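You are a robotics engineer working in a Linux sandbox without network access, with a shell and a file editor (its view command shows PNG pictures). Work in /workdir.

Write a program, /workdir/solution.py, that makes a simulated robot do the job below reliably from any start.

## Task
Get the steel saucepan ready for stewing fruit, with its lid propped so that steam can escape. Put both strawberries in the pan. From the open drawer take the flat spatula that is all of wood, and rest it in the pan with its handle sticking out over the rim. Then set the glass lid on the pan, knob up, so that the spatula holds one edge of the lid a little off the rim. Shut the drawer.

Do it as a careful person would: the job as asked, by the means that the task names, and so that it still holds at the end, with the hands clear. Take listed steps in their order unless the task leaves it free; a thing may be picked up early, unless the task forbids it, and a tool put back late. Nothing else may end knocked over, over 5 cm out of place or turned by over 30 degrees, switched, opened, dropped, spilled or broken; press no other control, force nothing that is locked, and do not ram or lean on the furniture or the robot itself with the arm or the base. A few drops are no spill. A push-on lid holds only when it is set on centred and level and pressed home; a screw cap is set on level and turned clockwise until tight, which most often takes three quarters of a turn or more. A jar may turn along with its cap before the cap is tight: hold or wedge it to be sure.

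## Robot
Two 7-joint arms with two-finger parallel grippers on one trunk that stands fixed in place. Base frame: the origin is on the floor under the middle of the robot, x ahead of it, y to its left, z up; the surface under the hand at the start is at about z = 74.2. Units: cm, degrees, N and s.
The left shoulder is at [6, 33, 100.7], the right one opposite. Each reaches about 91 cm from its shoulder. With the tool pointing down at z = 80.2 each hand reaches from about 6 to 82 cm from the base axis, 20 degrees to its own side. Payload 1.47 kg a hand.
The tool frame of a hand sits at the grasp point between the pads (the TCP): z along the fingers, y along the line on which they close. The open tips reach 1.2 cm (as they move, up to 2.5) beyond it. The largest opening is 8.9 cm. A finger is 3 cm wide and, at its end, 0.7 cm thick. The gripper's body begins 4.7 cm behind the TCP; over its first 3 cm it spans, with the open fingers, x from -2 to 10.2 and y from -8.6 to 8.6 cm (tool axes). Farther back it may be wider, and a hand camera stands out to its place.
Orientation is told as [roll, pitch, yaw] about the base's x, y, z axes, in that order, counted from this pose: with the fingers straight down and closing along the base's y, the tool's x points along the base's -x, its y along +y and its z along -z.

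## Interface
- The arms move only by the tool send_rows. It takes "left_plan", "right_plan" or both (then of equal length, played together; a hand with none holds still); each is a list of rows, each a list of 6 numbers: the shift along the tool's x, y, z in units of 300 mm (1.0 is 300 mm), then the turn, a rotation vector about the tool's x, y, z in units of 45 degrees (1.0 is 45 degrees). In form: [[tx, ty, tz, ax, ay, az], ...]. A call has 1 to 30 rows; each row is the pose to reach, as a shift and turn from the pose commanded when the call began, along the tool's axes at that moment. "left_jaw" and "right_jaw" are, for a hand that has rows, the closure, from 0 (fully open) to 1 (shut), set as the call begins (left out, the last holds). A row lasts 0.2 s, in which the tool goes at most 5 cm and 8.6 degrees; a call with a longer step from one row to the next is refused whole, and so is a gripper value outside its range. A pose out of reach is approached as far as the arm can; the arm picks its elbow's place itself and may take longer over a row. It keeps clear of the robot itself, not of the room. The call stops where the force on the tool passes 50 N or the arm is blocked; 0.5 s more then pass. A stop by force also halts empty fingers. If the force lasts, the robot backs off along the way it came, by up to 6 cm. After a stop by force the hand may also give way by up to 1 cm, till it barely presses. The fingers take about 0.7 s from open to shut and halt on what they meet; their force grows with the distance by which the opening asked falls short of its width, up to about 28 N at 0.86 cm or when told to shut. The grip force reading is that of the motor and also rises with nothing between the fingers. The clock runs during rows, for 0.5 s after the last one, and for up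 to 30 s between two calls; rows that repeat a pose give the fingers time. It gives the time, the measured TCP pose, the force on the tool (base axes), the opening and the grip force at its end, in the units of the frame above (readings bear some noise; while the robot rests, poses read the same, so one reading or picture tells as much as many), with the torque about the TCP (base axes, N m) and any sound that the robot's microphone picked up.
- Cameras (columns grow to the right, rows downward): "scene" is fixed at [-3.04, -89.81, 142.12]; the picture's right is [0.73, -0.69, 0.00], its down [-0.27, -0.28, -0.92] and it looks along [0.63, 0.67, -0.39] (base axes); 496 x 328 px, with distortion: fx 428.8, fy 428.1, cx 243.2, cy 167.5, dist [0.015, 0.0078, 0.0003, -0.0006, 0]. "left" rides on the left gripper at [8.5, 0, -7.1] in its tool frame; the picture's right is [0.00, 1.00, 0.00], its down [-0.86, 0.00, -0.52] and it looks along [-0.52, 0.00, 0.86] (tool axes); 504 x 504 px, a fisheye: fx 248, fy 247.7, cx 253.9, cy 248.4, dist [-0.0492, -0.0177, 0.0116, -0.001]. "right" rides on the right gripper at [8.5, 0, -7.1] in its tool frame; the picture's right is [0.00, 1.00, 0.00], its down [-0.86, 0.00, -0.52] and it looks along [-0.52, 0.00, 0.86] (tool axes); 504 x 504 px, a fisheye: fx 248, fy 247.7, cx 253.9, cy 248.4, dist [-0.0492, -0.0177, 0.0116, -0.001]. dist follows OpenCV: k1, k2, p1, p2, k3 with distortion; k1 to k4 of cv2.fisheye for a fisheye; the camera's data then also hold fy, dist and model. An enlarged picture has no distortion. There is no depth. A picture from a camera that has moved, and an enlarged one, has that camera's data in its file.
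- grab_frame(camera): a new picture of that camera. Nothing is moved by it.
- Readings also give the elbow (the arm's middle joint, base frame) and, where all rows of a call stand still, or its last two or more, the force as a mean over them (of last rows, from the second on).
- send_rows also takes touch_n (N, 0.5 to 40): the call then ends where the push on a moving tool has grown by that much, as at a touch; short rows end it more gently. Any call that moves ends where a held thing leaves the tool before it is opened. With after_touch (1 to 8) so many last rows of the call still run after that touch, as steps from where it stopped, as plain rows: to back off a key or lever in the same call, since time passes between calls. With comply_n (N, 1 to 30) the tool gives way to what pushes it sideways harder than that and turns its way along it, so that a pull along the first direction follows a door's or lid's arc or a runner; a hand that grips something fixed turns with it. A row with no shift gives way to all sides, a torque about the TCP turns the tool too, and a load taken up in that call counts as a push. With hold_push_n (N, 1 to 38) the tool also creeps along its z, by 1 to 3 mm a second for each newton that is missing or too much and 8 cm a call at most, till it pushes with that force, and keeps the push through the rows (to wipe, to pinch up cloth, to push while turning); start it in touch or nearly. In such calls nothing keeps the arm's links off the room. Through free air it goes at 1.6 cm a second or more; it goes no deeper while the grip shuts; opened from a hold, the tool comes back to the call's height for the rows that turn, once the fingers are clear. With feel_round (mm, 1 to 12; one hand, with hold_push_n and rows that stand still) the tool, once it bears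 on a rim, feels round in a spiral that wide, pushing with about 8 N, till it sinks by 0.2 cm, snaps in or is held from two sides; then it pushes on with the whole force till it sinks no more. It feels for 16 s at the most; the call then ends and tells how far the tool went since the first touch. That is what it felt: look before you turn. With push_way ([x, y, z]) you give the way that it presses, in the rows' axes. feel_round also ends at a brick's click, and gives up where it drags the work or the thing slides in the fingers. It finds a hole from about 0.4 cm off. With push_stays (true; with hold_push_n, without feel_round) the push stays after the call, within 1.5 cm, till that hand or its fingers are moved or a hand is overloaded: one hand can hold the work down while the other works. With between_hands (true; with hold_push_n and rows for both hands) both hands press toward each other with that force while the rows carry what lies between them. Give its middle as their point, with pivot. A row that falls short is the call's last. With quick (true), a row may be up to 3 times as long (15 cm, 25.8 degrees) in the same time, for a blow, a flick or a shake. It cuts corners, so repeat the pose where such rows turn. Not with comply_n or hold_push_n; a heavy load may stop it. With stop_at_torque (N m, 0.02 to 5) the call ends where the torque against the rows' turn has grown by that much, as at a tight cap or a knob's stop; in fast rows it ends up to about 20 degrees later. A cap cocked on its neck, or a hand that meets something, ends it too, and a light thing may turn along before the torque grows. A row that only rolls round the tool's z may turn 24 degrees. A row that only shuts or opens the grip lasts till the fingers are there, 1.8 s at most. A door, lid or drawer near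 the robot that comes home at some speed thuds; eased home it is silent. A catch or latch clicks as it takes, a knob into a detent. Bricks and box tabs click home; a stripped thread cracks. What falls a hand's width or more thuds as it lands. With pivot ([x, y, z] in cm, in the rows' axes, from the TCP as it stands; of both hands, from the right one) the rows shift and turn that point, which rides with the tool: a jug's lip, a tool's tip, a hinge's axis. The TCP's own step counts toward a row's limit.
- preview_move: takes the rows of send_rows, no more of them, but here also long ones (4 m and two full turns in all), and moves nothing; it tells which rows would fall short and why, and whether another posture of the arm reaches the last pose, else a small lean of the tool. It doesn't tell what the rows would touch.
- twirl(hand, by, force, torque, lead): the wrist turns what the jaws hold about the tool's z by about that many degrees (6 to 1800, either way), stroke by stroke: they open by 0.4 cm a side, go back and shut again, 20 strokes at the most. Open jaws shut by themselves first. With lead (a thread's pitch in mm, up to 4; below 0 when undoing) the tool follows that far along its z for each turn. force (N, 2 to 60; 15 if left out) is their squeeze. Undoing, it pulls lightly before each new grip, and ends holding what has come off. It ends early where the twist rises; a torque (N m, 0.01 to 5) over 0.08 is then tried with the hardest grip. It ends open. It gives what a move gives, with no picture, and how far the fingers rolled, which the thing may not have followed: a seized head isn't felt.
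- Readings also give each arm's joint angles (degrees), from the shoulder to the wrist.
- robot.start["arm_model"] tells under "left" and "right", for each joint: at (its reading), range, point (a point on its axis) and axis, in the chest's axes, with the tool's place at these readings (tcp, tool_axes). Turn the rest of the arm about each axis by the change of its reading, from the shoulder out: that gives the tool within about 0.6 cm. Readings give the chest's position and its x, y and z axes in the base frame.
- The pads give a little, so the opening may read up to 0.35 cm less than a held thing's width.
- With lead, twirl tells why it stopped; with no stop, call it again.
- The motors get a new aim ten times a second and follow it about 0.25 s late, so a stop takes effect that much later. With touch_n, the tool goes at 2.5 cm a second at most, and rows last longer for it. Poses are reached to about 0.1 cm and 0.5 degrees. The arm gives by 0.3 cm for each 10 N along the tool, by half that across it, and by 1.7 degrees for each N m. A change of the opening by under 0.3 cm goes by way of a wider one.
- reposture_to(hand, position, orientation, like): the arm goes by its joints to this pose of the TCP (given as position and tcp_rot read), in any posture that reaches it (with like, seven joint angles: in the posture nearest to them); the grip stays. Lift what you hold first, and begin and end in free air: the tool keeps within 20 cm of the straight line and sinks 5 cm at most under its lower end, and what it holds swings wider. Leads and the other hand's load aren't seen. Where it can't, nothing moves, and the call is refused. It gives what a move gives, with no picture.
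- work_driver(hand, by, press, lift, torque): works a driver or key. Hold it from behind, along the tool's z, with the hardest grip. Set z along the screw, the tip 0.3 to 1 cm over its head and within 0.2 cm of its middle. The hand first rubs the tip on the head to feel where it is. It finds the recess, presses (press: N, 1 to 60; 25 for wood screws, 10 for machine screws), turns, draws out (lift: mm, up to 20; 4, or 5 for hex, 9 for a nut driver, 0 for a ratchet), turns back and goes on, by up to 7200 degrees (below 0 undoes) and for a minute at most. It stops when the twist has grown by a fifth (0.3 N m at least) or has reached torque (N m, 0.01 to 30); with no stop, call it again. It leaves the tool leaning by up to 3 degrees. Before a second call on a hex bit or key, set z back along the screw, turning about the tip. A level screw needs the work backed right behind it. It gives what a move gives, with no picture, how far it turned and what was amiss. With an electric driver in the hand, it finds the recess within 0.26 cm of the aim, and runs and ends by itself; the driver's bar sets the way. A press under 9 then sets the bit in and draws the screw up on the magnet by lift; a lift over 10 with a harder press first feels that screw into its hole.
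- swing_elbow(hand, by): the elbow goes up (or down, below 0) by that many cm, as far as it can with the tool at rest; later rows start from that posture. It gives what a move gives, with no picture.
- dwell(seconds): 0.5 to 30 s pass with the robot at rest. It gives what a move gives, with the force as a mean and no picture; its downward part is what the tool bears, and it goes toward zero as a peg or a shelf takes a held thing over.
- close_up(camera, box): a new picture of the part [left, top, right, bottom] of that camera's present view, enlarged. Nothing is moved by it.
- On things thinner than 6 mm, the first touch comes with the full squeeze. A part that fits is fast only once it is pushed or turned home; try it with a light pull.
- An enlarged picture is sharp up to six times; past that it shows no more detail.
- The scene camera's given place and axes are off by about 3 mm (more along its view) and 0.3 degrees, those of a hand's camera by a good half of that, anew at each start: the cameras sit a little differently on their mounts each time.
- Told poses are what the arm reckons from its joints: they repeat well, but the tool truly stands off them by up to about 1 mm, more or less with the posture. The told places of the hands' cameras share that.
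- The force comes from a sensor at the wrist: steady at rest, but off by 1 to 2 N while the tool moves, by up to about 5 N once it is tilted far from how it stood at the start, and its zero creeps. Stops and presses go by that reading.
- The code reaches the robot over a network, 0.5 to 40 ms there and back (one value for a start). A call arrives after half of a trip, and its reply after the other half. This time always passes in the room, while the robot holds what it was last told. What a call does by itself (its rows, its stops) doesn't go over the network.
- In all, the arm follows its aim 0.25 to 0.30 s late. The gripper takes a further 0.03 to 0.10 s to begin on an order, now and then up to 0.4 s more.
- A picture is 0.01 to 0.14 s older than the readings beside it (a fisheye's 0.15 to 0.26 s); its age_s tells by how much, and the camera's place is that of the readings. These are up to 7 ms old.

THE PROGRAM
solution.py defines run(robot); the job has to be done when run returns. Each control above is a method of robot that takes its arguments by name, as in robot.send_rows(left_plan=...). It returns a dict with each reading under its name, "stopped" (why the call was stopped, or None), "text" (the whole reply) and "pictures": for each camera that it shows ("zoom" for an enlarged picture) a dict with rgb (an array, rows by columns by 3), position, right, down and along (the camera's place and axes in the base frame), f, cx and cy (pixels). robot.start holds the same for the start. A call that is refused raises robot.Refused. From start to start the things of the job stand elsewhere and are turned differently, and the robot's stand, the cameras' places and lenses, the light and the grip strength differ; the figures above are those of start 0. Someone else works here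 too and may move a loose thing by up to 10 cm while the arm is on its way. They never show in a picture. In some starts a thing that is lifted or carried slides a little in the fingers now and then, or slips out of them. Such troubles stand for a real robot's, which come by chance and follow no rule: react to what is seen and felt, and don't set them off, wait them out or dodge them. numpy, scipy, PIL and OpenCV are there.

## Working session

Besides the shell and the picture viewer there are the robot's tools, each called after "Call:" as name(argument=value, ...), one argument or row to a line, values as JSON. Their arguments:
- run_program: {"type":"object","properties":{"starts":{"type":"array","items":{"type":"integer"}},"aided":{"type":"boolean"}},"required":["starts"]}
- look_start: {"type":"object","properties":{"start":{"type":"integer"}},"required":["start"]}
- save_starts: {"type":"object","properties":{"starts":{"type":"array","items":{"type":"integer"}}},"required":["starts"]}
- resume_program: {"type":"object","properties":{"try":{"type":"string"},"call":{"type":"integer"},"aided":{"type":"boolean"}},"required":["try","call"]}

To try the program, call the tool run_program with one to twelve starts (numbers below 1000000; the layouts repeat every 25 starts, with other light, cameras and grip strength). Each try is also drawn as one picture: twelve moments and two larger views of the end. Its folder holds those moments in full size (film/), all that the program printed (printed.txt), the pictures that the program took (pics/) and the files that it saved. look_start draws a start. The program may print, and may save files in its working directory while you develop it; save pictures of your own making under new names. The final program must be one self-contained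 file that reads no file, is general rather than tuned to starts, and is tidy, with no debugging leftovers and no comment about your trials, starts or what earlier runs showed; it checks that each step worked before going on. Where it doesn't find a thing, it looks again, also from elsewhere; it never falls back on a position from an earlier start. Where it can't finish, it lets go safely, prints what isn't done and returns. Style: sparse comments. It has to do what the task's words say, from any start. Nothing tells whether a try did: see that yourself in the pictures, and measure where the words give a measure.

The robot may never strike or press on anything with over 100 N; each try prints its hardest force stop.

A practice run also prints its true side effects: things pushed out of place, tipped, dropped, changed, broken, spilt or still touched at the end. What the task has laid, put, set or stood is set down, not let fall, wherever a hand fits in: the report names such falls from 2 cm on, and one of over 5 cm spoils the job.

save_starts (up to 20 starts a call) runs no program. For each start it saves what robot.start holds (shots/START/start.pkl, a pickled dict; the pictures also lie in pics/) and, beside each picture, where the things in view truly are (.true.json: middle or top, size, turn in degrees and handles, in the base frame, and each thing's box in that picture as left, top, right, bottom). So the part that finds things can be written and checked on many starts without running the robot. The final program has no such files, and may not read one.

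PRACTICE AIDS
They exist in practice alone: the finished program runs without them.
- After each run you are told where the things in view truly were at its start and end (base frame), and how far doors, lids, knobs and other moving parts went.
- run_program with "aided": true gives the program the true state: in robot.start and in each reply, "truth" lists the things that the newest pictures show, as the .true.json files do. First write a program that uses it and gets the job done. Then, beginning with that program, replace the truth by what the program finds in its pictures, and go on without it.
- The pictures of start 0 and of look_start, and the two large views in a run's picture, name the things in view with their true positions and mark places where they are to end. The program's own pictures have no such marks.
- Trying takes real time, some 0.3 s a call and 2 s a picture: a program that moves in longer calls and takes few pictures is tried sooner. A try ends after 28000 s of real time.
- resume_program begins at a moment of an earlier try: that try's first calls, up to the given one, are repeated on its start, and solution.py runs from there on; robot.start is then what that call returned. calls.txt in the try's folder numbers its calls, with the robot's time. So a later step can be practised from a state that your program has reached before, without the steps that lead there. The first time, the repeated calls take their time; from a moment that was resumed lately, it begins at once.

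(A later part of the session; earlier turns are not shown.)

```bash
cd /workdir; cat src/c_arm.py src/d_plan.py
```

```text
# ---------------------------------------------------------------- arms

class Load:
    """What a hand carries: its points in the tool frame, its width and the way back to where it lay."""

    def __init__(self, points, width, way_back):
        self.points, self.width, self.way_back = points, width, way_back


class Arm:
    def __init__(self, robot, name, room):
        self.robot, self.name, self.room = robot, name, room
        self.side = 1 if name == "left" else -1
        self.shoulder = np.add(robot.start["chest position"], robot.start["arm_model"][name]["point"][0])
        self.load = None
        self.read(robot.start)
        self.aim = self.pose

    def read(self, reply):
        name = self.name
        roll, pitch, yaw = reply[name + "_tcp_rot"]
        self.pose = shift(reply[name + "_position"]) @ turn(Z, yaw) @ turn(Y, pitch) @ turn(X, roll) @ turn(Y, 180)
        self.width, self.squeeze = reply[name + "_gripper_width"], reply[name + "_grip_force"]
        self.joints = reply[name + "_joint angles"]

    def bearing(self, point):
        return azimuth_of(point - self.shoulder)

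    def posture(self, poses):
        """Wrist, elbow, and the turn of the last joint, with the elbow up."""
        along = poses[..., :3, 2]
        flange = place_of(poses) - HAND_LENGTH * along
        outward = unit((place_of(poses) - self.shoulder) * (1, 1, 0))
        out = unit(outward - dot(outward, along)[..., None] * along)
        wrist = flange - WRIST_OFFSET * out
        span, line = norm(wrist - self.shoulder), unit(wrist - self.shoulder)
        up = unit(Z - line[..., 2:] * line)
        angle = np.arccos(np.clip((FOREARM ** 2 + span ** 2 - UPPER_ARM ** 2) / (2 * FOREARM * span), -1, 1))
        elbow = wrist - FOREARM * (np.cos(angle)[..., None] * line - np.sin(angle)[..., None] * up)
        twist = np.degrees(np.arccos(np.clip(dot(out, poses[..., :3, 0]), -1, 1)))
        return wrist, elbow, twist

    def slack(self, poses):
        """How far within the arm's range the poses are; below zero they are outside it."""
        wrist, _, twist = self.posture(poses)
        stretch = UPPER_ARM + FOREARM - 0.7 - norm(wrist - self.shoulder)
        fold = norm((wrist - self.shoulder) * (1, 1, 0)) - 17 + np.clip(wrist[..., 2] - self.shoulder[2] - 10, 0, 8)
        return np.minimum(np.minimum(stretch, fold), (135 - twist) / 5)

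    def clearance(self, poses, points):
        """Least gap to the room of the given tool points and of the arm's links."""
        wrist, elbow, _ = self.posture(poses)
        neck = apply(poses, vec(0, 0, (-19, -HAND_LENGTH)))
        links = np.stack([wrist + part * (elbow - wrist) for part in (0, 0.2, 0.4, 0.6, 0.8)], axis=-2)
        gaps = [self.room.gap(apply(poses, points)), self.room.gap(neck) - 5.5, self.room.gap(links) - 7.5]
        return np.min([gap.min(axis=-1) for gap in gaps], axis=0)

    def cheapest(self, ways, cost, points, margin):
        """Index of the cheapest of the ways (each a few poses) that is in reach and clear, or None."""
        slack = self.slack(ways).min(axis=1)
        order = np.argsort(cost + 2 * np.clip(2.5 - slack, 0, None))
        order = order[slack[order] > 0]
        for first in range(0, len(order), 60):
            batch = order[first:first + 60]
            for stage in range(ways.shape[1]):
                if len(batch):
                    batch = batch[self.clearance(ways[batch, stage], points) > margin]
            if len(batch):
                return batch[0]
        return None

    def rows(self, poses):
        steps = (difference(self.aim, pose) for pose in poses)
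        return [np.concatenate([move / 30, twist / 45]).tolist() for move, twist in steps]

    def send(self, poses, width=None, **options):
        """Plays up to 30 poses as rows. Gives the reason if the arm stopped on the way."""
        if width is not None:
            options[self.name + "_jaw"] = float(np.clip(1 - width / OPENING, 0, 1))
        reply = self.robot.send_rows(**{self.name + "_plan": self.rows(poses)}, **options)
        self.read(reply)
        astray = "out of reach" in reply["text"] and not self.is_at(poses[-1])
        self.aim = self.pose if reply["stopped"] or astray else poses[-1]
        return reply["stopped"] and reply["text"]

    def follow(self, way, width=None, **options):
        """True at the end of the way, False if the hand met something before."""
        for _ in range(len(way) // 30 + 4):
            stop = self.send(way[:30], width, **options)
            if self.load and not self.holds_load():
                self.load = None
                raise Trouble(f"the {self.name} hand lost what it held")
            if stop and "left the tool" not in stop:
                return False
            done = 1 + np.argmin(norm(apply(way - self.aim, 20 * np.eye(3))).sum(axis=1)) if stop else 30
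            if not self.is_at(way[:done][-1], 1.0, 4.0) and not stop:
                raise Trouble(f"the {self.name} arm did not reach its goal")
            if done >= len(way) and not stop:
                return True
            way = interpolate([self.aim, *way[min(done, len(way) - 1):]], 4.9, 8.4)
        return False

    def is_at(self, pose, distance=0.35, angle=1.5):
        move, twist = difference(self.pose, pose)
        return norm(move) < distance and norm(twist) < angle

    def move(self, *poses, speed=20.0, width=None):
        if not self.follow(interpolate([self.aim, *poses], speed / 5, min(8.0, 3 + speed / 4)), width):
            raise Trouble(f"the {self.name} arm was stopped on its way")

    def feel(self, *poses, force, speed=2.4):
        """Creeps through the poses. True if something was touched."""
        return not self.follow(interpolate([self.aim, *poses], speed / 5, 2.0), touch_n=force)

    def back_off(self, distance, slant):
        self.move(backed_off(self.aim, [distance], slant)[0], speed=8)

    def grip(self, width, rows=1):
        self.send([self.aim] * rows, width)

    def mean_squeeze(self):
        readings = [self.squeeze]
        for _ in range(2):
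            self.read(self.robot.dwell(seconds=0.5))
            readings.append(self.squeeze)
        return np.mean(readings)

    def pinch(self, widest, narrowest):
        """Grips soft fruit, which a blow would dent: small steps up to the first touch, then one steady squeeze."""
        asked = widest
        while asked > narrowest:
            self.grip(asked)
            squeeze = self.mean_squeeze() if self.squeeze > 0.15 else 0
            if squeeze > 2.2:
                return True
            asked = min(self.width - (0.34 if squeeze > 0.3 else 0.12), asked - 0.03)
        return False

    def holds_load(self):
        return self.width > 0.6 * self.load.width and (self.squeeze > 2 or self.mean_squeeze() > 0.4)

    def let_go(self, width):
        self.load = None
        self.grip(width, 3)

    def can_follow(self, poses):
        reply = self.robot.preview_move(**{self.name + "_plan": self.rows(poses)})
        return "fall short" not in reply["text"]

    def points(self, width=None):
        hand = hand_points(max(self.width, width or 0))
        return np.vstack([hand, self.load.points]) if self.load else hand

    def routes(self, goal):
        """Ways to the goal, the most direct first."""
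        def aside(pose, height, back):
            rise = max(0, height - pose[2, 3])
            return shift(rise * Z - back * heading(self.bearing(place_of(pose)))) @ pose

        yield [goal]
        top = max(self.aim[2, 3], goal[2, 3])
        options = vec(*grid((0, 3, 6, 10, 15, 22), (0, 5, 12), (0, 5, 12)))
        for rise, back_first, back_last in sorted(options, key=sum):
            yield [aside(self.aim, top + rise, back_first), aside(goal, top + rise, back_last), goal]

    def travel(self, goal, width=None):
        """Goes to the goal round whatever stands in the way."""
        points = self.points(width)
        ends = np.array([self.aim, goal])
        end_gaps, end_slack = self.clearance(ends, points), min(0, self.slack(ends).min())
        for margin in (2.5, 1.2):
            for route in self.routes(goal):
                way = interpolate([self.aim, *route], 1.5, 5.0)
                if self.slack(way).min() < end_slack - 0.3:
                    continue
                from_ends = norm(place_of(way)[:, None] - place_of(ends))
                least = np.minimum(margin, (end_gaps - 0.4 + 0.15 * from_ends).min(axis=1))
                if (self.clearance(way, points) > least).all() and self.can_follow(route):
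                    return self.move(*route, speed=14.0 if self.load else 22.0, width=width)
        raise Trouble(f"no free way for the {self.name} arm")

    def face_forward(self):
        """Rolls the wrist to the middle of its range, which brings the camera to the far side."""
        axis = self.robot.start["arm_model"][self.name]["axis"][6]
        angle = -self.joints[6] * np.sign(axis[2])
        here = shift(place_of(self.aim))
        steps = [here @ turn(Z, part * angle) @ np.linalg.inv(here) @ self.aim for part in (0, 0.5, 1)]
        self.move(*steps[1:], width=0.5)

    def parking_pose(self):
        return tool_pose(vec(40, 46 * self.side, COUNTER_TOP + 27), 20 * self.side, 10)

    def park(self):
        if not self.is_at(self.parking_pose(), 2.0, 5.0):
            self.travel(self.parking_pose())

    def view_in(self, reply):
        return View(reply["pictures"][self.name], [apply(self.pose, part) for part in hand_parts(self.width)[:7]])

    def look(self):
        return self.view_in(self.robot.grab_frame(camera=self.name))

    def look_at(self, point, azimuth, distance, height):
        """Looks at the point from about that far toward the azimuth and that much higher."""
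        turned, farther, swing, lean, roll = grid((0, -15, 15), (0, 4, 8, -4, 14, -10, 22), np.arange(-60, 61, 15),
                                                  np.arange(0, 61, 7.5), (0, -15, 15, -30, 30))
        camera = point + (distance + farther)[:, None] * heading(azimuth + turned) + height * Z
        poses = tool_pose(camera, self.bearing(camera) + swing, lean, roll) @ shift(-CAMERA_PLACE)
        aside = norm(poses[:, :3, :3] @ CLEAREST_SIGHT - unit(point - camera))
        cost = 12 * aside + abs(turned) / 10 + abs(farther) / 3 + (swing / 45) ** 2 + (roll / 25) ** 2
        self.travel(poses[needed(self.cheapest(poses[:, None], cost, self.points(), 3), "no place to look from")])
        return self.look()

    def look_down_on(self, point, swing=0.0):
        return self.look_at(vec(point[0], point[1], COUNTER_TOP + 4), self.bearing(point) + 180 + swing, 9, 29)


# ---------------------------------------------------------------- plans

def backed_off(poses, distances, slant=0.5):
    """The poses drawn back by each distance, between straight up (slant 0) and along the tool (1)."""
    way = unit((1 - slant) * Z - slant * poses[..., :3, 2])
    return np.stack([shift(distance * way) @ poses for distance in distances], axis=-3)


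def lowest_tip(poses, width):
    corners = vec(*grid((-1.5, 1.5), (-width / 2 - 0.7, width / 2 + 0.7), [fingertip_reach(width)]))
    return apply(poses, corners)[..., 2].min(axis=-1)


def plan_berry_grasp(arm, berry, axis):
    """Grasp pose and opening, across the berry's long axis as far as reach and neighbours allow."""
    swing, lean = grid(np.arange(-90, 91, 7.5), np.arange(0, 56, 5))
    azimuth = arm.bearing(berry) + swing
    poses = tool_pose(berry, azimuth, lean) @ shift(vec(lean / 70, 0, 0))
    too_deep = berry[2] - BERRY_RADIUS + 0.3 - lowest_tip(poses, 3.2)
    poses = poses @ shift(vec(0, 0, -too_deep / cos(lean)))
    outline = vec(*grid((-3, 0, 3), (-7.5, -3.5, 3.5, 7.5), [-3]))
    crowding = np.clip(1.5 - arm.room.room_at(apply(poses, outline)), 0, 4).sum(axis=1)
    cost = 14 * sin(azimuth - axis) ** 2 + abs(lean - 10) / 8 + abs(swing) * (1 + lean / 15) / 45 + crowding
    for width, margin in ((5.6, 0.8), (4.8, 0.4), (4.2, 0.0)):
        best = arm.cheapest(backed_off(poses, (0, 2, 4.5, 8), 0.8), cost, hand_points(width), margin)
        if best is not None:
            return poses[best], width
    return None


def blade_overlap(offset, azimuth):
    """How far a berry, at this offset from the pan's middle, is in the way of a spatula's blade."""
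    beyond = -dot(offset, heading(azimuth))
    beside = abs(dot(offset, heading(azimuth + 90)))
    return np.clip(np.minimum(beyond - 0.6, 4.7 - beside), 0, None)


def plan_berry_release(arm, held, width, handle_azimuth):
    """Poses from the release of a berry, as low in the pan as the hand gets, back out of the pan."""
    pan = arm.room.pan
    swing, lean, ahead, beside, fall = grid(np.arange(-90, 91, 15), np.arange(0, 51, 5), np.arange(-6, 5.1, 1),
                                            (-0.7, 0, 0.7), (0, 0.5, 1, 1.4, 1.8, 2.2, 2.6, 3, 3.5, 4.1))
    azimuth = arm.bearing(pan) + swing
    offset = ahead[:, None] * heading(azimuth) + beside[:, None] * heading(azimuth + 90)
    spot = pan * (1, 1, 0) + offset + vec(0, 0, PAN_FLOOR + BERRY_RADIUS + fall)
    cost = (5 * fall + 12 * np.clip(fall - 1.2, 0, None) + 2.5 * blade_overlap(offset, handle_azimuth)
            - 0.4 * dot(offset, heading(handle_azimuth)) + abs(swing) * (1 + lean / 15) / 60 + abs(lean - 12) / 20)
    for other in arm.room.berries:
        cost += 12 * np.clip(3.7 - norm((spot - other)[:, :2]), 0, None)
    ways = backed_off(tool_pose(spot, azimuth, lean) @ shift(-held), (0, 1.5, 3, 5, 7.5, 11), 0.3)
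    ways[:, -1] = shift(-fall[:, None] * Z) @ ways[:, -1]
    points = np.vstack([hand_points(width), held + 1.5 * np.array([X, -X, Z, unit(Z - X)])])
    best = arm.cheapest(ways, cost, points, 0.45)
    return None if best is None else (ways[best], fall[best])


def plan_berry_relay(giver, taker, held, width):
    """Poses from setting a berry on bare counter, within the other arm's reach, back to above it."""
    room = giver.room
    depth, y, lean = grid(np.arange(5, 24, 2), np.arange(-30, 31, 2), np.arange(0, 56, 5))
    spot = vec(room.edge + depth, y, COUNTER_TOP + BERRY_RADIUS)
    free = np.min([room.room_at(spot), room.level_gap(spot)] + [norm(spot - other) - 2 for other in room.berries], 0)
    cost = (np.clip(11 - free, 0, None) ** 2 / 4 + np.clip(norm(spot - taker.shoulder) - 60, 0, None) / 3
            + np.clip(9 - depth, 0, None) + abs(lean - np.degrees(np.arccos(-giver.aim[2, 2]))) / 15)
    ways = backed_off(tool_pose(spot, giver.bearing(spot), lean) @ shift(-held), (0, 1.2, 4, 7), 0.7)
    for _ in range(12):
        best = giver.cheapest(ways, cost, hand_points(width), 0.65)
        if best is None or plan_berry_grasp(taker, spot[best], taker.bearing(spot[best])):
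            return None if best is None else ways[best]
        cost += 50 * (norm(spot - spot[best]) < 3)
    return None


def spatula_grips():
    """Tool poses in the spatula's frame, and how much each is to be avoided."""
    along, facing, lean = grid((9, 11, 13, 15, 17, 19, 21, 22.5, 24, 25.5, 27, 28), (180, 0), np.arange(0, 51, 5))
    grips = tool_pose(vec(along, 0, 0), facing, lean) @ shift(vec(np.minimum(lean / 15, 1.1), 0, 0))
    too_deep = 0.05 - SHAFT_RADIUS - lowest_tip(grips, 1.2)
    cost = lean / 12 + np.clip(along - 24, 0, None) / 3 + abs(along - 13) / 15
    return grips @ shift(vec(0, 0, -too_deep / cos(lean))), cost


def plan_spatula_rest(arm, grip):
    """Tool poses from the spatula's rest in the pan back to above it, and their cost."""
    room = arm.room
    azimuth = np.arange(0, 360, 10.0)
    rest = resting_spatula(room.pan, azimuth)
    on_rim = shift(17.5 * X)
    stages = [shift(rise * Z + out * heading(azimuth)) @ rest @ on_rim @ turn(Y, level) @ np.linalg.inv(on_rim) @ grip
              for rise, out, level in ((0, 0, 0), (1.5, 0.3, 0), (3, 2, 10), (4.5, 3.5, 24))]
    ways = np.stack(stages, axis=1)
    cost = (arm.posture(ways[:, 0])[2] / 50) ** 2 + np.clip(30 - abs(wrap(azimuth - room.pan_handle)), 0, None) / 10
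    for berry in room.berries:
        cost += 6 * blade_overlap(berry - room.pan, azimuth)
    best = arm.cheapest(ways, cost, hand_points(3.0), 0.7)
    if best is None:
        return None, np.inf
    return ways[best], cost[best] + 2 * max(0, 2.5 - arm.slack(ways[best]).min())


def plan_drawer_exit(arm, start, grip):
    """Way on which the held spatula leaves the drawer: lift, draw back, raise the near end, slip out."""
    room = arm.room
    ends = apply(start @ np.linalg.inv(grip), vec((0, SPATULA_LENGTH), 0, 0))
    near, far = ends[np.argsort(ends[:, 0])]
    hinge = unit(np.cross(Z, far - near))
    points = np.vstack([hand_points(1.2)[::2], apply(np.linalg.inv(grip), spatula_points())])
    beside = np.clip(room.end + 13 - start[1, 3], 0, 3) * Y
    best, best_score = None, 0
    for back, lift, pitch in zip(*grid((-1.5, 0, 2, 4, 7, 10), (6, 7.5), (0, 14, 20, 28))):
        lifted = shift(2.5 * Z) @ start
        drawn = shift(3.5 * Z - back * X + beside) @ start
        raised = shift(far + lift * Z - back * X + beside) @ turn(hinge, pitch) @ shift(-far) @ start
        excess = max(0, apply(raised, points)[:, 0].max() - room.edge + 2.5)
        freed = shift(-excess * X + Z) @ raised
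        out = shift((COUNTER_TOP + 3.5 - apply(freed, points)[:, 2].min()) * Z) @ freed
        route = [lifted, drawn, raised, freed, out]
        way = interpolate(route, 1.5, 4.0)
        if arm.slack(way).min() > 0:
            gaps = np.minimum(arm.clearance(way, points), 2.5)
            score = gaps.min() + 0.5 * gaps.mean() - pitch / 200
            if gaps.min() > 0.7 and score > best_score:
                best, best_score = route, score
    return best


def plan_spatula_grasp(arm, spatula):
    """A grip that can be taken where the spatula lies; if possible, one that also serves for resting it."""
    in_drawer = spatula[2, 3] < DRAWER_WALL_TOP
    grips, cost = spatula_grips()
    ways = backed_off(spatula @ grips, (0.3, 2, 4, 7, 10), 0.6)
    usable = (arm.slack(ways) > 0).all(axis=1)
    usable[usable] = usable.any() and (arm.clearance(ways[usable], hand_points(2.6)) > 0.7).all(axis=1)
    grips, cost = grips[usable], cost[usable]
    cost += [min(plan_spatula_rest(arm, grip)[1], 9 if in_drawer else 90) for grip in grips]
    if in_drawer:
        cost += 30 * np.clip(abs(grips[:, 0, 2]) - 0.3, 0, None)
        cost += np.clip(apply(spatula @ grips, hand_points(1.2))[..., 0].max(axis=1) - arm.room.edge + 4, 0, None) / 2
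    for grip in grips[np.argsort(cost)[:8]]:
        if not in_drawer or plan_drawer_exit(arm, spatula @ grip, grip):
            return grip
    return None


def plan_spatula_slide(arm, spatula):
    """Pose with the shut fingertips on the shaft, and the shift that makes room round it for a grip."""
    room = arm.room
    along, azimuth = grid(np.arange(9, 28.6, 0.5), (90, 75, 60, 45))
    spot = apply(spatula, vec(along, 0, SHAFT_RADIUS))
    poses = tool_pose(spot + fingertip_reach(0) * Z, azimuth)
    cost = abs(spot[:, 0] - room.edge + 12) + (90 - azimuth) / 10
    best = arm.cheapest(backed_off(poses, (0, 4, 8, 12)), cost, hand_points(0.5), 0.7)
    if best is None:
        return None
    ends = apply(spatula, vec((0, SPATULA_LENGTH), 0, 0))
    outward = np.clip(ends[:, 0].min() - room.front - 7, 0, 7)
    return poses[best], vec(-outward, np.clip(room.end + 13.2 - spot[best, 1], 0, 6), 0)


def plan_spatula_regrip(arm, grip):
    """Tool pose that lays the spatula on bare counter where it can be taken with a better grip."""
    room = arm.room
    grips, cost = spatula_grips()
    cost += [plan_spatula_rest(arm, better)[1] for better in grips]
    depth, y, swing = grid(np.arange(5, 26, 2), np.arange(-70, 71, 2), np.arange(-60, 61, 10))
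    middle = vec(room.edge + depth, y, COUNTER_TOP + SHAFT_RADIUS)
    spots = shift(middle) @ turn(Z, arm.bearing(middle) + 180 + swing) @ shift(-13 * X)
    outline = apply(spots, spatula_points()[::2])
    free = np.minimum(room.room_at(outline), room.level_gap(outline)).min(axis=1)
    spots, spot_cost = spots[free > 2], (abs(swing) / 10 + np.clip(6 - free, 0, None) + abs(depth - 12) / 8)[free > 2]
    for index in np.argsort(cost)[:40]:
        if np.isfinite(cost[index]) and len(spots):
            ways = np.concatenate([backed_off(spots @ g, (0.6, 7), 0.5) for g in (grip, grips[index])], axis=1)
            best = arm.cheapest(ways, spot_cost, hand_points(4.0), 0.7)
            if best is not None:
                return spots[best] @ grip
    return None


def lid_grip(azimuth, lean):
    """Tool pose on the knob, in the lid's frame."""
    grip = tool_pose(KNOB_HEIGHT * Z, azimuth, lean)
    too_deep = 3.3 - lowest_tip(grip, 2 * KNOB_RADIUS)
    return grip @ shift(vec(0, 0, -np.minimum(too_deep / cos(lean), 1.15)))


def propped_lid(pan, azimuth):
    """Pose of the lid on the rim and on a spatula whose handle leaves the pan at the azimuth."""
    return (shift(vec(pan[0], pan[1], RIM_TOP + 0.2) + 0.25 * heading(azimuth))
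            @ turn(heading(azimuth - 90), 7.0))


def plan_lid_rest(arm, grip, target):
    """Tool poses from the lid's rest at the target back to above it."""
    swing = np.arange(-60, 61, 10.0)
    spin = arm.bearing(place_of(target)) + swing - azimuth_of(grip[:3, 0])
    ways = backed_off(target @ turn(Z, spin) @ grip, (0, 2, 5), 0)
    best = arm.cheapest(ways, abs(swing) / 20, hand_points(6.0), 1.0)
    return None if best is None else ways[best]


def plan_lid_grasp(arm, lid, target):
    """The most upright grip on the knob with which the lid can be both taken and set at the target."""
    swing = np.arange(-60, 61, 10.0)
    azimuth = arm.bearing(place_of(lid)) + swing - azimuth_of(lid[:3, 0])
    for spare in (1.5, 0.3):
        for lean in np.arange(10, 66, 5.0):
            rest = plan_lid_rest(arm, lid_grip(0, lean), target)
            grips = lid_grip(azimuth, lean)
            ways = np.concatenate([backed_off(lid @ grips, (0, 7), 0.7), backed_off(lid @ grips, [4], 0)], axis=1)
            best = arm.cheapest(ways, abs(swing) / 20, hand_points(6.5), 1.0)
            if rest is not None and best is not None and arm.slack(np.vstack([rest, ways[best]])).min() > spare:
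                return grips[best]
    return None
```

```bash
cd /workdir; cat src/e_job.py
```

```text
# ---------------------------------------------------------------- the job

class Job:
    """Each step looks at how things stand, makes one attempt, and raises Trouble unless it sees that it is done."""

    def __init__(self, robot):
        self.robot, self.room = robot, Room()
        self.arms = self.left, self.right = Arm(robot, "left", self.room), Arm(robot, "right", self.room)
        self.sweeps = 0
        self.spatula_seen = None

    def other(self, arm):
        return self.left if arm is self.right else self.right

    def complete(self, step):
        for _ in range(ATTEMPTS):
            try:
                step()
                return True
            except (Trouble, self.robot.Refused) as trouble:
                print(f"{step.__name__}: {trouble}")
                self.recover()
        return False

    def recover(self):
        """Puts back what the hands hold and lifts them clear."""
        for arm in self.arms:
            with suppress(Trouble, self.robot.Refused):
                self.lift_clear(arm)
                if arm.load:
                    first, *rest = arm.load.way_back
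                    arm.travel(first)
                    arm.feel(*rest, shift(-0.3 * Z) @ rest[-1], force=2)
                    arm.let_go(arm.width + 1.3)
                    self.lift_clear(arm)

    def lift_clear(self, arm):
        if arm.squeeze > 1 and not arm.load:
            arm.let_go(arm.width + 1.0)
        if self.room.front is not None and arm.clearance(arm.aim[None], arm.points())[0] < 3:
            ways = np.array([backed_off(arm.aim, (1, 3, 6), slant) for slant in (0, 0.5, 1)])
            arm.move(ways[arm.clearance(ways, arm.points()).sum(axis=1).argmax(), -1], speed=6)

    # ------------------------------------------------------------ looking round

    def sweep(self):
        """Views of the whole counter and drawer from high above them, each time from other places."""
        ahead, aside = ((0, 0), (6, -7), (-5, 7))[self.sweeps % 3]
        self.sweeps += 1
        views = []
        if self.room.front is not None:
            for arm in self.arms:
                arm.park()
        for arm in self.arms:
            for x, y, lean in ((43, 14, 32), (56, 42, 30)):
                arm.move(tool_pose(vec(x + ahead, (y + aside) * arm.side, COUNTER_TOP + 30), 0, lean), width=0.5)
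                views.append(arm.look())
            arm.move(arm.parking_pose())
        return views

    def survey(self):
        room = self.room
        first_views = []
        if self.sweeps == 0:
            first_views = [arm.look() for arm in self.arms]
            for arm in sorted(self.arms, key=lambda arm: -arm.side * arm.aim[1, 3]):
                arm.move(shift(vec(40, 36 * arm.side, COUNTER_TOP + 31) - place_of(arm.aim)) @ arm.aim)
            for arm in self.arms:
                arm.face_forward()
        views = self.sweep()
        room.edge = needed(find_counter_edge(first_views + views), "the counter is not in sight")
        room.front, room.end = needed(find_drawer(first_views + views, room.edge), "the drawer is not in sight")
        room.clutter = Clutter(views, room)
        room.lid = needed(find_lid(views, counter_grid(room, 0.7)), "the lid is not in sight")
        pan = needed(find_pan(views, counter_grid(room, 0.7)), "the pan is not in sight")
        room.pan, room.pan_handle = pan, needed(find_pan_handle(views, pan), "the pan's handle is not in sight")
        room.berries = find_all_berries(views, room)
        self.spatula_seen = find_flat_spatula(first_views + views, room, DRAWER_FLOOR)

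    def check_pan(self, arm, view):
        """Finds the pan again, in this view or from farther off. True if it is where it was."""
        room = self.room
        before = room.pan
        pan = find_pan([view], level_grid(before, 1.4, 0.7))
        if pan is not None and norm(pan - before) < 1.3:
            room.pan = pan
            return norm(pan - before) < 0.3
        for swing in (0, 50, -50):
            view = arm.look_down_on(before, swing)
            pan = find_pan([view], level_grid(before, 14, 0.7))
            handle = None if pan is None else find_pan_handle([view], pan)
            if handle is not None:
                room.pan, room.pan_handle = pan, handle
                return False
        raise Trouble("the pan is not in sight")

    # ------------------------------------------------------------ strawberries

    def put_berries_in(self):
        room = self.room
        for _ in range(3 * BERRY_COUNT):
            if len(room.berries) < BERRY_COUNT:
                arm = min(self.arms, key=lambda arm: norm(room.pan - arm.shoulder))
                views = self.sweep() + [arm.look_down_on(room.pan)]
                self.check_pan(arm, views[-1])
                room.berries = find_all_berries(views, room)
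                if len(room.berries) < BERRY_COUNT:
                    raise Trouble("a strawberry is not in sight")
            loose = [berry for berry in room.berries if not room.in_pan(berry)]
            if not loose:
                return
            self.move_berry(min(loose, key=lambda berry: norm(berry - self.left.shoulder)))
        raise Trouble("the strawberries do not stay in the pan")

    def move_berry(self, berry):
        """Puts it in the pan, or within reach of the other arm if that one gets deeper into the pan."""
        room = self.room
        others = [other for other in room.berries if other is not berry]
        spatula_side = self.right.bearing(room.pan) + 180
        with room.assuming(berries=others):
            takers = [arm for arm in self.arms if plan_berry_grasp(arm, berry, arm.bearing(berry))]
            releases = {arm: plan_berry_release(arm, 1.3 * Z, 3.9, spatula_side) for arm in self.arms}
        falls = {arm: max(release[1], 1.5) + 0.45 * (arm not in takers) + norm(berry - arm.shoulder) / 1000
                 for arm, release in releases.items() if release}
        if not takers or not falls:
            room.berries = []
            raise Trouble("a strawberry or the pan is out of reach")
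        putter = min(falls, key=falls.get)
        arm = putter if putter in takers else self.other(putter)
        self.other(arm).park()
        held = self.take_berry(arm, berry, others)
        width = arm.width + 0.8
        if arm is putter:
            for _ in range(4):
                way, _ = needed(plan_berry_release(arm, held, width, spatula_side), "the pan is out of reach")
                arm.travel(way[-1])
                if self.check_pan(arm, arm.look()):
                    break
            else:
                raise Trouble("the pan's place is not certain")
        else:
            way = needed(plan_berry_relay(arm, putter, held, width), "no place to hand the strawberry over")
            arm.travel(way[-1])
        if arm.feel(way[1], force=3) and not arm.is_at(way[1], 1.0):
            raise Trouble("something is in the strawberry's way")
        arm.feel(way[0], force=1.5, speed=1.2)
        arm.let_go(width)
        arm.move(way[-1], speed=8)
        view = arm.look_down_on(room.pan if arm is putter else place_of(way[0]))
        seen = [middle for middle, _ in find_berries(view, room)]
        room.berries = ([middle for middle in seen if norm((middle - place_of(way[0]))[:2]) < 14]
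                        + [other for other in others if norm((other - place_of(way[0]))[:2]) > 14])
        if len(room.berries) != BERRY_COUNT:
            room.berries = []

    def take_berry(self, arm, berry, others):
        """Gives the berry's place in the tool frame."""
        room = self.room
        room.berries = others

        def sighting(view):
            loose = [(middle, axis) for middle, axis in find_berries(view, room) if norm(middle - berry) < 13
                     and not room.in_pan(middle) and all(norm(middle - other) > 1.5 for other in others)]
            return min(loose, key=lambda found: norm(found[0] - berry), default=None)

        found = None
        for _ in range(6):
            with room.assuming(berries=others + [berry]):
                berry, axis = found or needed(sighting(arm.look_down_on(berry)), "the strawberry is gone")
            pose, width = needed(plan_berry_grasp(arm, berry, axis), "no grip on the strawberry")
            with room.assuming(berries=others + [berry]):
                arm.travel(backed_off(pose, [7], 0.8)[0], width)
            found = sighting(arm.look())
            if found is None or norm(found[0] - berry) > 1.0:
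                continue
            berry, pose = found[0], shift(found[0] - berry) @ pose
            arm.feel(*backed_off(pose, (5, 0), 0.8), force=2.5)
            found = sighting(arm.look())
            if found and norm(found[0] - berry) < 0.8 and arm.is_at(pose, 0.5) and arm.pinch(4.3, 2.2):
                held = apply(np.linalg.inv(arm.aim), berry[None])[0]
                arm.load = Load(held + 1.7 * np.array([X, -X, Z]), arm.width, backed_off(arm.aim, (4, 0), 0.8))
                arm.back_off(4, 0.8)
                return held
            arm.grip(width)
            arm.move(backed_off(pose, [7], 0.8)[0], speed=8)
            found = None
        raise Trouble("the strawberry could not be gripped")

    # ------------------------------------------------------------ spatula

    def watch_pan(self):
        """The left hand's view of the pan, from the side of the right hand's work."""
        pan = self.room.pan
        return self.left.look_at(pan + 9 * Z, self.right.bearing(pan) + 90, 33, 25)

    def look_for_spatula(self, height, near=None):
        """Looks closely where it is thought to lie, or else everywhere."""
        room, arm = self.room, self.right
        if near is None:
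            views = self.sweep()
            near = find_flat_spatula(views, room, height)
            if near is None:
                return None
        middle = place_of(near @ shift(SPATULA_LENGTH / 2 * X))
        if height == DRAWER_FLOOR:
            arm.travel(tool_pose(vec(room.edge - 14, middle[1], COUNTER_TOP + 11), 0, 8), 2.6)
            return find_flat_spatula([arm.look()], room, height)
        return find_flat_spatula([arm.look_down_on(middle)], room, height)

    def locate_spatula(self):
        seen, self.spatula_seen = self.spatula_seen, None
        searches = [(DRAWER_FLOOR, None), (COUNTER_TOP, None)]
        if seen is not None:
            searches.insert(0, (surface_under(seen), seen))
        for height, near in searches:
            spatula = self.look_for_spatula(height, near)
            if spatula is not None:
                return spatula
        raise Trouble("the spatula is not in sight")

    def spatula_rests(self):
        room = self.room
        views = [self.right.look_down_on(room.pan, 40), self.watch_pan()]
        self.check_pan(self.right, views[0])
        room.spatula = find_resting_spatula(views, room.pan)
        return room.spatula is not None

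    def rest_spatula(self):
        room, arm = self.room, self.right
        self.left.park()
        if self.spatula_seen is None and self.spatula_rests():
            return
        for _ in range(4):
            spatula, grip = self.take_spatula()
            way, cost = plan_spatula_rest(arm, grip)
            if way is not None and (cost < 10 or surface_under(spatula) == COUNTER_TOP):
                break
            self.lay_spatula_down(grip)
        else:
            raise Trouble("no grip on the spatula reaches the pan")
        self.watch_pan()
        for _ in range(4):
            arm.travel(way[-1])
            view = arm.look()
            now = find_grip(without_red([view, self.left.look()]), spatula_outline(0.45), arm.pose, grip)
            arm.load.points = apply(np.linalg.inv(now), spatula_points())
            if self.check_pan(arm, view) and now is grip:
                break
            grip, way = now, needed(plan_spatula_rest(arm, now)[0], "the spatula no longer reaches the pan")
        else:
            raise Trouble("the spatula does not keep still in the hand")
        arm.move(way[2], speed=7)
        arm.feel(way[1], shift(-1.2 * Z) @ way[0], force=1.5, speed=1.5)
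        arm.let_go(3.0)
        room.spatula = arm.aim @ np.linalg.inv(grip)
        arm.back_off(5, 1)
        if not self.spatula_rests():
            raise Trouble("the spatula does not rest in the pan")

    def take_spatula(self):
        """Gives the pose in which it lay and the tool's pose in its frame."""
        room, arm = self.room, self.right
        room.spatula = spatula = None
        for _ in range(7):
            if spatula is None:
                spatula = self.locate_spatula()
            self.spatula_seen, height = spatula, surface_under(spatula)
            grip = plan_spatula_grasp(arm, spatula)
            if grip is None:
                self.slide_spatula(spatula)
                spatula = None
                continue
            with room.assuming(spatula=spatula):
                arm.travel(backed_off(spatula @ grip, [7], 0.6)[0], 2.6)
            planned, spatula = spatula, find_flat_spatula([arm.look()], room, height, spatula)
            if spatula is None or norm(place_of((spatula - planned) @ grip)) > 1.0:
                spatula = None
                continue
            deepest, near, high, hover = backed_off(spatula @ grip, (-0.4, 1.2, 5, 7), 0.6)
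            if not arm.feel(high, near, force=2.5) and arm.feel(deepest, force=2.5, speed=1.2):
                arm.move(shift(0.08 * Z) @ arm.aim)
            now = find_flat_spatula([arm.look()], room, height, spatula)
            if now is not None and norm(place_of((now - spatula) @ grip)) < 1.0 and arm.is_at(spatula @ grip, 0.6):
                arm.grip(0, 2)
                if 0.8 < arm.width < 2.2:
                    return spatula, self.lift_spatula(spatula)
                arm.grip(2.6)
            arm.move(hover, speed=8)
            spatula = None
        raise Trouble("the spatula could not be gripped")

    def lift_spatula(self, spatula):
        arm = self.right
        grip = np.linalg.inv(spatula) @ arm.aim
        if surface_under(spatula) == DRAWER_FLOOR:
            way = needed(plan_drawer_exit(arm, arm.aim, grip), "no way out of the drawer")
        else:
            way = list(backed_off(arm.aim, [4], 0.3))
        arm.load = Load(apply(np.linalg.inv(grip), spatula_points()), arm.width, way[::-1] + [arm.aim])
        arm.move(*way, speed=9)
        self.spatula_seen = None
        return grip

    def slide_spatula(self, spatula):
        """Draws it, under the shut fingertips, away from the drawer's wall and out from under the counter."""
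        arm = self.right
        if surface_under(spatula) != DRAWER_FLOOR:
            raise Trouble("no grip on the spatula")
        pose, by = needed(plan_spatula_slide(arm, spatula), "the spatula is out of reach")
        above = shift(12 * Z) @ pose
        arm.travel(above, 0.5)
        arm.feel(shift(1.2 * Z) @ pose, force=2.5)
        if arm.feel(shift(-0.7 * Z) @ pose, force=2.5, speed=1.5) and arm.is_at(pose, 0.5):
            arm.send([arm.aim] * 4 + list(interpolate([arm.aim, shift(by) @ arm.aim], 0.4, 2)), hold_push_n=5)
            arm.aim = arm.pose
        arm.move(shift((above[2, 3] - arm.aim[2, 3]) * Z) @ arm.aim, speed=10)

    def lay_spatula_down(self, grip):
        arm = self.right
        pose = needed(plan_spatula_regrip(arm, grip), "no room to change the grip on the spatula")
        arm.travel(shift(4 * Z) @ pose)
        arm.feel(shift(-0.6 * Z) @ pose, force=2, speed=1.8)
        arm.let_go(2.8)
        self.spatula_seen = pose @ np.linalg.inv(grip)
        arm.back_off(6, 0.5)

    # ------------------------------------------------------------ lid

    def lid_target(self):
        room = self.room
        shaft = apply(room.spatula, vec(np.arange(10, SPATULA_LENGTH, 0.2), 0, 0)) - room.pan
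        return propped_lid(room.pan, azimuth_of(shaft[abs(norm(shaft[:, :2]) - PAN_INNER).argmin()]))

    def lid_is_propped(self):
        room, target = self.room, self.lid_target()
        room.lid = target
        room.lid = find_raised_lid([self.right.look_down_on(room.pan, 40), self.watch_pan()], target)
        if room.lid is None:
            return False
        move, twist = difference(target, room.lid)
        return norm(move) < 1.5 and norm(twist) < 7

    def prop_lid(self):
        room, arm = self.room, self.right
        if room.lid is None:
            if self.lid_is_propped():
                return
            if room.lid is None:
                room.lid = needed(find_lid(self.sweep(), counter_grid(room, 0.7)), "the lid is not in sight")
                self.rest_spatula()
        grip = self.take_lid()
        for _ in range(4):
            way = needed(plan_lid_rest(arm, grip, self.lid_target()), "the lid does not reach the pan")
            arm.travel(way[-1])
            now = find_grip([arm.look(), self.left.look()], held_lid_outline(), arm.pose, grip)
            if now is grip:
                break
            grip, arm.load.points = now, apply(np.linalg.inv(now), lid_points())
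        arm.feel(way[1], shift(-1.5 * Z) @ way[0], force=2.5, speed=1.5)
        arm.let_go(6.0)
        arm.back_off(6, 0.8)
        if not self.lid_is_propped():
            raise Trouble("the lid does not lie as it should")

    def take_lid(self):
        """Gives the tool's pose in the lid's frame."""
        room, arm = self.room, self.right

        def sighting(view, reach):
            if room.lid[2, 3] > COUNTER_TOP:
                return find_raised_lid([view, self.left.look()], room.lid)
            return find_lid([view], level_grid(place_of(room.lid), reach, 0.7))

        for _ in range(5):
            lid = room.lid
            with room.assuming(lid=None):
                grip = needed(plan_lid_grasp(arm, lid, self.lid_target()), "no grip on the lid")
            arm.travel(backed_off(lid @ grip, [7], 0.7)[0], 6.5)
            seen = sighting(arm.look(), 1.4)
            if seen is not None and norm(place_of(seen - lid)) < 1.2:
                room.lid = lid = seen
                arm.feel(*backed_off(lid @ grip, (5, 0), 0.7), force=3)
                seen = sighting(arm.look(), 0.7)
                if seen is not None and norm(place_of(seen - lid)) < 0.6 and arm.is_at(lid @ grip, 0.5):
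                    arm.grip(0, 2)
                    if abs(arm.width - 2 * KNOB_RADIUS) < 0.5:
                        grip, room.lid = np.linalg.inv(seen) @ arm.aim, None
                        arm.load = Load(apply(np.linalg.inv(grip), lid_points()), arm.width,
                                        backed_off(arm.aim, (3, 0), 0))
                        arm.back_off(3, 0)
                        return grip
                    arm.grip(6.5)
                arm.move(backed_off(lid @ grip, [7], 0.7)[0], speed=8)
            room.lid = sighting(arm.look_down_on(place_of(lid)), 14)
            needed(room.lid, "the lid is gone")
        raise Trouble("the lid could not be gripped")

    # ------------------------------------------------------------ drawer

    def shut_drawer(self):
        room, arm = self.room, self.right
        y = np.clip(arm.shoulder[1] + 30, room.end + 10, room.end + DRAWER_WIDTH - 10)
        shut = room.edge + FRONT_SETBACK

        def fingertips_at(x):
            tips = vec(x, y, DRAWER_FRONT_TOP - 3.5)
            nearness = np.interp(x, (shut - 32, shut - 10), (0, 1))
            return tool_pose(tips, 0.5 * (1 - nearness) * arm.bearing(tips), 12 + 43 * nearness) @ shift(-2.5 * Z)

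        self.left.park()
        start = fingertips_at(room.front - 4.5)
        arm.travel(backed_off(start, [7], 0.3)[0], 0.5)
        if arm.feel(start, force=5):
            raise Trouble("the hand met something in front of the drawer")
        if not arm.feel(*map(fingertips_at, np.linspace(room.front - 4, shut - 3, 8)), force=15):
            arm.feel(fingertips_at(shut + 1), force=5, speed=1.2)
        room.front = apply(arm.pose, hand_parts(0.5)[0])[:, 0].max()
        arm.back_off(8, 1)
        if room.front < shut - 1.0:
            raise Trouble("the drawer stopped short")


def run(robot):
    job = Job(robot)
    steps = [(job.survey, "finding the things"), (job.put_berries_in, "both strawberries in the pan"),
             (job.rest_spatula, "spatula resting in the pan"), (job.prop_lid, "lid propped on the spatula"),
             (job.shut_drawer, "drawer shut")]
    while steps and job.complete(steps[0][0]):
        steps.pop(0)
    if job.room.front is not None:
        for arm in job.arms:
            with suppress(Trouble, robot.Refused):
                arm.park()
    print("Not done: " + "; ".join(name for _, name in steps) if steps else "Done.")
```

```bash
cd /workdir; cat dev/trace.py dev/tr.sh dev/ev.py dev/t1.py dev/t2.py dev/common.py; ls runs/010_start9 runs/010_start9/*/ | head -60
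```

```text
# ---- development tracing (not part of the final program)
import pickle as _pickle, time as _time, traceback as _tb, sys as _sys
class _Trace:
    def __init__(s, robot):
        s.t0=_time.time(); s.r=robot; s.start=robot.start; s.Refused=robot.Refused; s.pics=[]; s.f=open('trace.txt','w'); s.n=0
        s.truth=robot.start.get('truth'); s.last={}; s.reply=robot.start
        for c,p in robot.start.get('pictures',{}).items(): s.keep(c,p,robot.start,'start')
    def keep(s,c,p,r,who):
        q=dict(p); q['rgb']=cv2.imencode('.png',p['rgb'])[1]
        st={k:v for k,v in s.reply.items() if k.endswith(('_position','_tcp_rot','_width'))}
        s.pics.append(dict(n=s.n,cam=c,pic=q,truth=r.get('truth'),state=st,who=who))
    def note(s,*a):
        print(*a,file=s.f,flush=True)
    def __getattr__(s,name):
        fn=getattr(s.r,name)
        def call(**kw):
            who='/'.join(f.name for f in _tb.extract_stack()[:-1] if f.name not in('_run_module_as_main','_run_code','<module>','run','_run','call','send','main','<lambda>','attempt','<listcomp>','follow','complete'))[-60:]
            if s.n>700 or _time.time()-s.t0>1500: raise SystemExit('CAP')
            r=fn(**kw); s.n+=1
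            if 'left_position' in r: s.reply=r
            if r.get('truth'): s.truth=r['truth']
            for c,p in r.get('pictures',{}).items(): s.keep(c,p,r,who)
            if name=='preview_move':
                if 'short' in r['text']: s.note(s.n,who,'PREVIEW',r['text'][:200])
            elif name in('send_rows','reposture_to','dwell'):
                h=kw.get('hand') or ('left' if 'left_plan' in kw else 'right')
                ex=[l[:150] for l in r['text'].split('\n') if not l.startswith(('time_s','left_','right_','chest','left joints','right joints','stops so'))]
                s.note(s.n,'t%.0f'%r['time_s'],who,h[0],r[h+'_position'],r[h+'_tcp_rot'],'F',r[h+'_ft_force'],'w',r[h+'_gripper_width'],r[h+'_grip_force'],'j',[int(j) for j in r[h+'_joint angles']],*ex)
            else: s.note(s.n,who,name,kw.get('camera'))
            for t in r.get('truth') or []:
                if t['name'] in('strawberry','saucepan','saucepan lid','wooden spatula','centre top drawer'):
                    k=t['name']+str(t.get('size',[0,''])[1]); v=np.array(t['centre']+[t.get('yaw',0)/10,t.get('tilt',0)/10])
                    if k not in s.last or abs(v-s.last[k]).max()>0.15:
                        s.last[k]=v; s.note('        TRUE',k,t['centre'],t.get('yaw'),t.get('tilt'))
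            return r
        return call
def _show(v):
    if isinstance(v,np.ndarray) and v.shape==(4,4): return '%s az%.0f el%.0f tilt%.0f'%(np.round(v[:3,3],1).tolist(),azimuth_of(v[:3,0]),np.degrees(np.arcsin(v[2,0])),np.degrees(np.arccos(min(1,abs(v[2,2])))))
    if isinstance(v,(list,tuple)): return '('+' '.join(_show(x) for x in v)+')'
    return 'None' if v is None else str(np.round(v,1).tolist())
def _wrap(name):
    fn=globals()[name]
    def call(*a,**k):
        DBG.clear(); r=fn(*a,**k)
        v=r@shift(SPATULA_LENGTH/2*X) if 'spatula' in name and r is not None else r
        TR.note('    SEE',name[5:],_show(v),'|',*['%.2f'%d for d in DBG[:6]]); return r
    globals()[name]=call
for _n in [n for n in globals() if n.startswith('find_')]: _wrap(_n)
_run=run
def run(robot):
    global print, TR
    t=TR=_Trace(robot)
    import builtins, signal
    signal.alarm(1700)
    def print(*a,**k):
        builtins.print(*a,**k)
        if 'file' not in k: builtins.print('PRINT',*a,file=t.f,flush=True)
    try: _run(t)
    finally:
        t.note('cpu',_time.process_time()); _pickle.dump(t.pics,open('log.pkl','wb'))
#!/bin/bash
# usage: tr.sh run first last  (compact)
awk -v a=$2 -v b=$3 '/^[0-9]/{n=$1} n>=a&&n<=b' runs/$1/trace.txt | sed -E 's/ j \[[^]]*\]//; s/; the commanded pose.*//; s/stopped in row ([0-9]+) \((left|right) hand\):/STOP\1/; s/the force on the tool changed by as much as was asked/touch/; s/the held thing left the tool/left-tool/; s/, /,/g; s/^ +/  /' | cut -c1-${4:-190}
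import sys,pickle,glob,time,warnings; sys.path.insert(0,'/workdir/dev')
from common import tile,label,save
exec(''.join(open(f'/workdir/src/{f}.py').read() for f in ('a_geom','b_vision')))
np.set_printoptions(precision=2,suppress=True,linewidth=200)
def toolpose(st,n):
    r,p,y=st[n+'_tcp_rot']; return shift(st[n+'_position'])@turn(Z,y)@turn(Y,p)@turn(X,r)@turn(Y,180)
class E_:
    def __init__(s,e,T):
        s.e=e; s.n=e['n']; s.who=e['who'].split('_run_code/')[-1]; s.cam=e['cam']; s.T=T; s.pose=toolpose(e['state'],s.cam); s.width=e['state'][s.cam+'_gripper_width']
        s.room=r=Room()
        if 'centre top drawer' in T:
            d=T['centre top drawer']; c=d['centre']; r.front=c[0]-20.5; r.end=c[1]-39.1; r.edge=c[0]+7.3-30+d['now']
        if 'saucepan' in T:
            p=T['saucepan']; r.pan_handle=p['yaw']; r.pan=vec(*p['centre'][:2],COUNTER_TOP)-8.3*heading(p['yaw'])
    @property
    def rgb(s): return cv2.imdecode(s.e['pic']['rgb'],1)
    @property
    def view(s):
        if not hasattr(s,'_v'): s._v=View(dict(s.e['pic'],rgb=s.rgb),[apply(s.pose,p) for p in hand_parts(s.width)[:7]])
        return s._v
    def spat(s):
        t=s.T['wooden spatula']; flat=abs(t['centre'][2]-74.8)<.3 or abs(t['centre'][2]-91.6)<.3
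        return shift(np.array(t['centre'])-0.05*Z)@turn(Z,t['yaw']+180)@turn(Y,0 if flat else -t['tilt'])@shift(-SPATULA_LENGTH/2*X)
def log(run):
    L=pickle.load(open(f'/workdir/runs/{run}/log.pkl','rb')); key=lambda t:t['name']+(str(t['size'][1]) if t['name']=='strawberry' else '')
    T={}
    for e in L[::-1]:
        for t in e['truth'] or []: T[key(t)]=t
    out=[]
    for e in L:
        T=dict(T)
        for t in e['truth'] or []: T[key(t)]=t
        if e['cam'] in('left','right'): out.append(E_(e,T))
    return out
def runs(pat='*'): return [p.split('/')[-2] for p in sorted(glob.glob(f'/workdir/runs/{pat}/log.pkl'))]
def draw(im,v,P,c=(0,255,0)):
    for u in v.project(P.reshape(-1,3)): cv2.circle(im,(int(u[0]+.5),int(u[1]+.5)),1,c,-1)
    return im
def ortho(v,c,z,h=12,res=0.08):
    a=np.arange(-h,h,res); P=vec(c[0]-a[:,None],c[1]-a[None],z)
    return np.uint8(np.clip(np.nan_to_num(np.exp(v.sample(P))-8),0,255))
exec(open('/workdir/dev/ev.py').read())
def dbg():
    s=' '.join('%.2f'%d for d in DBG); DBG.clear(); return '('+s+')'
def err(p,t): return 'None' if p is None else '%.2f,%.2f'%tuple((p if p.ndim==1 else place_of(p))[:2]-np.array(t)[:2])
def sperr(p,t):
    if p is None: return 'None'
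    m,w=difference(t@shift(20*X),p@shift(20*X)); return '%.2f,%.2f,%.1f'%(m[0],m[1],w[2])
def berr(e,f):
    B=[e.T[k] for k in e.T if k.startswith('strawb')]; o=[]
    for m,a in f:
        b=min(B,key=lambda b:norm(m[:2]-b['centre'][:2])); o.append('%.2f/%.0f'%(norm(m[:2]-b['centre'][:2]),abs(wrap(2*(a-b['yaw']))/2)))
    return '['+' '.join(o)+']'
if __name__=='__main__':
  ims=[]
  for run in runs(*sys.argv[1:]):
    L=log(run); S=[e for e in L if 'survey' in e.who]; V=[e.view for e in S]; r=S[-1].room; t=time.time()
    V0=[e.view for e in L[:2]]+V
    x=find_counter_edge(V0); o=[run,'edge %.2f'%(x-r.edge),dbg()]
    f=find_drawer(V0,x); o+=['dr',f and '%.1f,%.1f'%(f[0]-r.front,f[1]-r.end),dbg()]
    p=find_pan(V,counter_grid(r,.7)); o+=['pan',err(p,r.pan),dbg()]
    h=find_pan_handle(V,r.pan); o+=[h and '%.0f'%wrap(h-r.pan_handle),dbg()]
    l=find_lid(V,counter_grid(r,.7)); o+=['lid',err(l,S[-1].T['saucepan lid']['centre']),dbg()]
    o+=[berr(e,find_berries(e.view,r)) for e in S]; o.append('%.1f-%.1f'%(min(DBG),max(DBG))); dbg()
    c=Clutter(V,r); im=np.uint8(np.clip(c.agreement,0,1)*255); ims.append(np.dstack([np.where(c.distance==0,255,im),im,im])[::-1,::-1])
    print(*o,'%.0fs'%(time.time()-t))
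    o=[]; t=time.time()
    for e in L:
        if e.who=='spatula/look' and e.width>2 or e.who=='spatula/look' and e.width<.5:
            z=e.T['wooden spatula']['centre'][2]
            o+=[e.n,sperr(find_flat_spatula([e.view],r,DRAWER_FLOOR if z<80 else COUNTER_TOP),e.spat()),dbg()]
    if o: print('   sp',*o,'%.0fs'%(time.time()-t))
  save('a.png',tile(ims,3))
exec(open('/workdir/dev/ev.py').read())
ims=[]
for run in ('006_start17','010_start15','010_start16','010_start21'):
    L=log(run); r=L[5].room
    S=[e for e in L if 'survey' in e.who]; P=[e for e in L if e.who=='spatula/look']
    ims.append(ortho(S[0].view,(r.front+8,r.end+10),86.5,18,.12))
    ims.append(ortho(L[1].view if L[1].cam=='right' else L[0].view,(r.front+8,r.end+10),86.5,18,.12))
    v=P[0].view; c=(r.edge-5,r.end+16)
    ims.append(ortho(v,c,74.75,21,.14))
    a=np.arange(-21,21,.14); C=v.sample(vec(c[0]-a[:,None],c[1]-a[None],74.75))
    for w in ((1,-1,0),(1,0,-1)):
        f=C@np.array(w); ims.append(np.uint8(np.clip(np.nan_to_num(128+(f-np.nanmedian(f))*(600 if w[1] else 300)),0,255)))
save('a.png',tile(ims,5))
import pickle, json, glob, numpy as np
def load(s):
    d=pickle.load(open(f'/workdir/shots/{s}/start.pkl','rb'))
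    th={}
    for c in ['scene','left','right']:
        for t in json.load(open(f'/workdir/shots/{s}/pics/000_{c}.true.json'))['things']:
            th[(t['name'],tuple(t['centre']))]=t
    return d,list(th.values())
import cv2
def project(pic,P):
    P=np.asarray(P,float); d=P-np.asarray(pic['position'])
    x=d@np.asarray(pic['right']); y=d@np.asarray(pic['down']); z=d@np.asarray(pic['along'])
    k=pic.get('dist'); fy=pic.get('fy',pic['f'])
    if pic.get('model')=='fisheye':
        r=np.hypot(x,y)+1e-9; t=np.arctan2(r,z); t2=t*t
        s=t*(1+t2*(k[0]+t2*(k[1]+t2*(k[2]+t2*k[3]))))/r
        a,b=x*s,y*s
    else:
        z=np.maximum(z,1e-3); a,b=x/z,y/z
        if k is not None:
            r2=a*a+b*b; g=1+r2*(k[0]+r2*(k[1]+r2*k[4]))
            a,b=a*g+2*k[2]*a*b+k[3]*(r2+2*a*a), b*g+k[2]*(r2+2*b*b)+2*k[3]*a*b
    return np.stack([pic['f']*a+pic['cx'],fy*b+pic['cy']],-1)
def ortho(pic,z,x0,x1,y0,y1,res):
    xs=np.arange(x0,x1,res); ys=np.arange(y0,y1,res)
    X,Y=np.meshgrid(xs,ys,indexing='ij')
    uv=project(pic,np.stack([X,Y,np.full_like(X,z)],-1)).astype(np.float32)
    return cv2.remap(pic['rgb'],uv[...,0],uv[...,1],cv2.INTER_CUBIC)
def tile(ims,n):
    h=max(i.shape[0] for i in ims); w=max(i.shape[1] for i in ims)
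    W=np.zeros((h*((len(ims)+n-1)//n),w*n,3),np.uint8)
    for k,i in enumerate(ims):
        if i.ndim==2: i=np.stack([i]*3,-1)
        W[h*(k//n):h*(k//n)+i.shape[0],w*(k%n):w*(k%n)+i.shape[1]]=i
    return W
def save(name,im):
    cv2.imwrite('/workdir/v/'+name,im[...,::-1] if im.ndim==3 else im)
def label(im,t):
    im=np.ascontiguousarray(im); cv2.putText(im,str(t),(3,14),0,0.5,(0,255,255),1); return im
runs/010_start9:
calls.txt
film
film.png
log.pkl
pics
printed.txt
solution.py
trace.txt

runs/010_start9/film/:
00_0s.png
01_8s.png
02_21s.png
03_26s.png
04_32s.png
05_38s.png
06_48s.png
07_55s.png
08_61s.png
09_67s.png
10_78s.png
11_82s.png

runs/010_start9/pics/:
000_left.json
000_left.png
000_right.json
000_right.png
000_scene.json
000_scene.png
006_right.json
006_right.png
008_right.json
008_right.png
015_left.json
015_left.png
017_left.json
017_left.png
024_right.json
024_right.png
027_right.json
027_right.png
040_right.json
040_right.png
043_right.json
043_right.png
052_right.json
052_right.png
058_left.json
058_left.png
062_left.json
062_left.png
```

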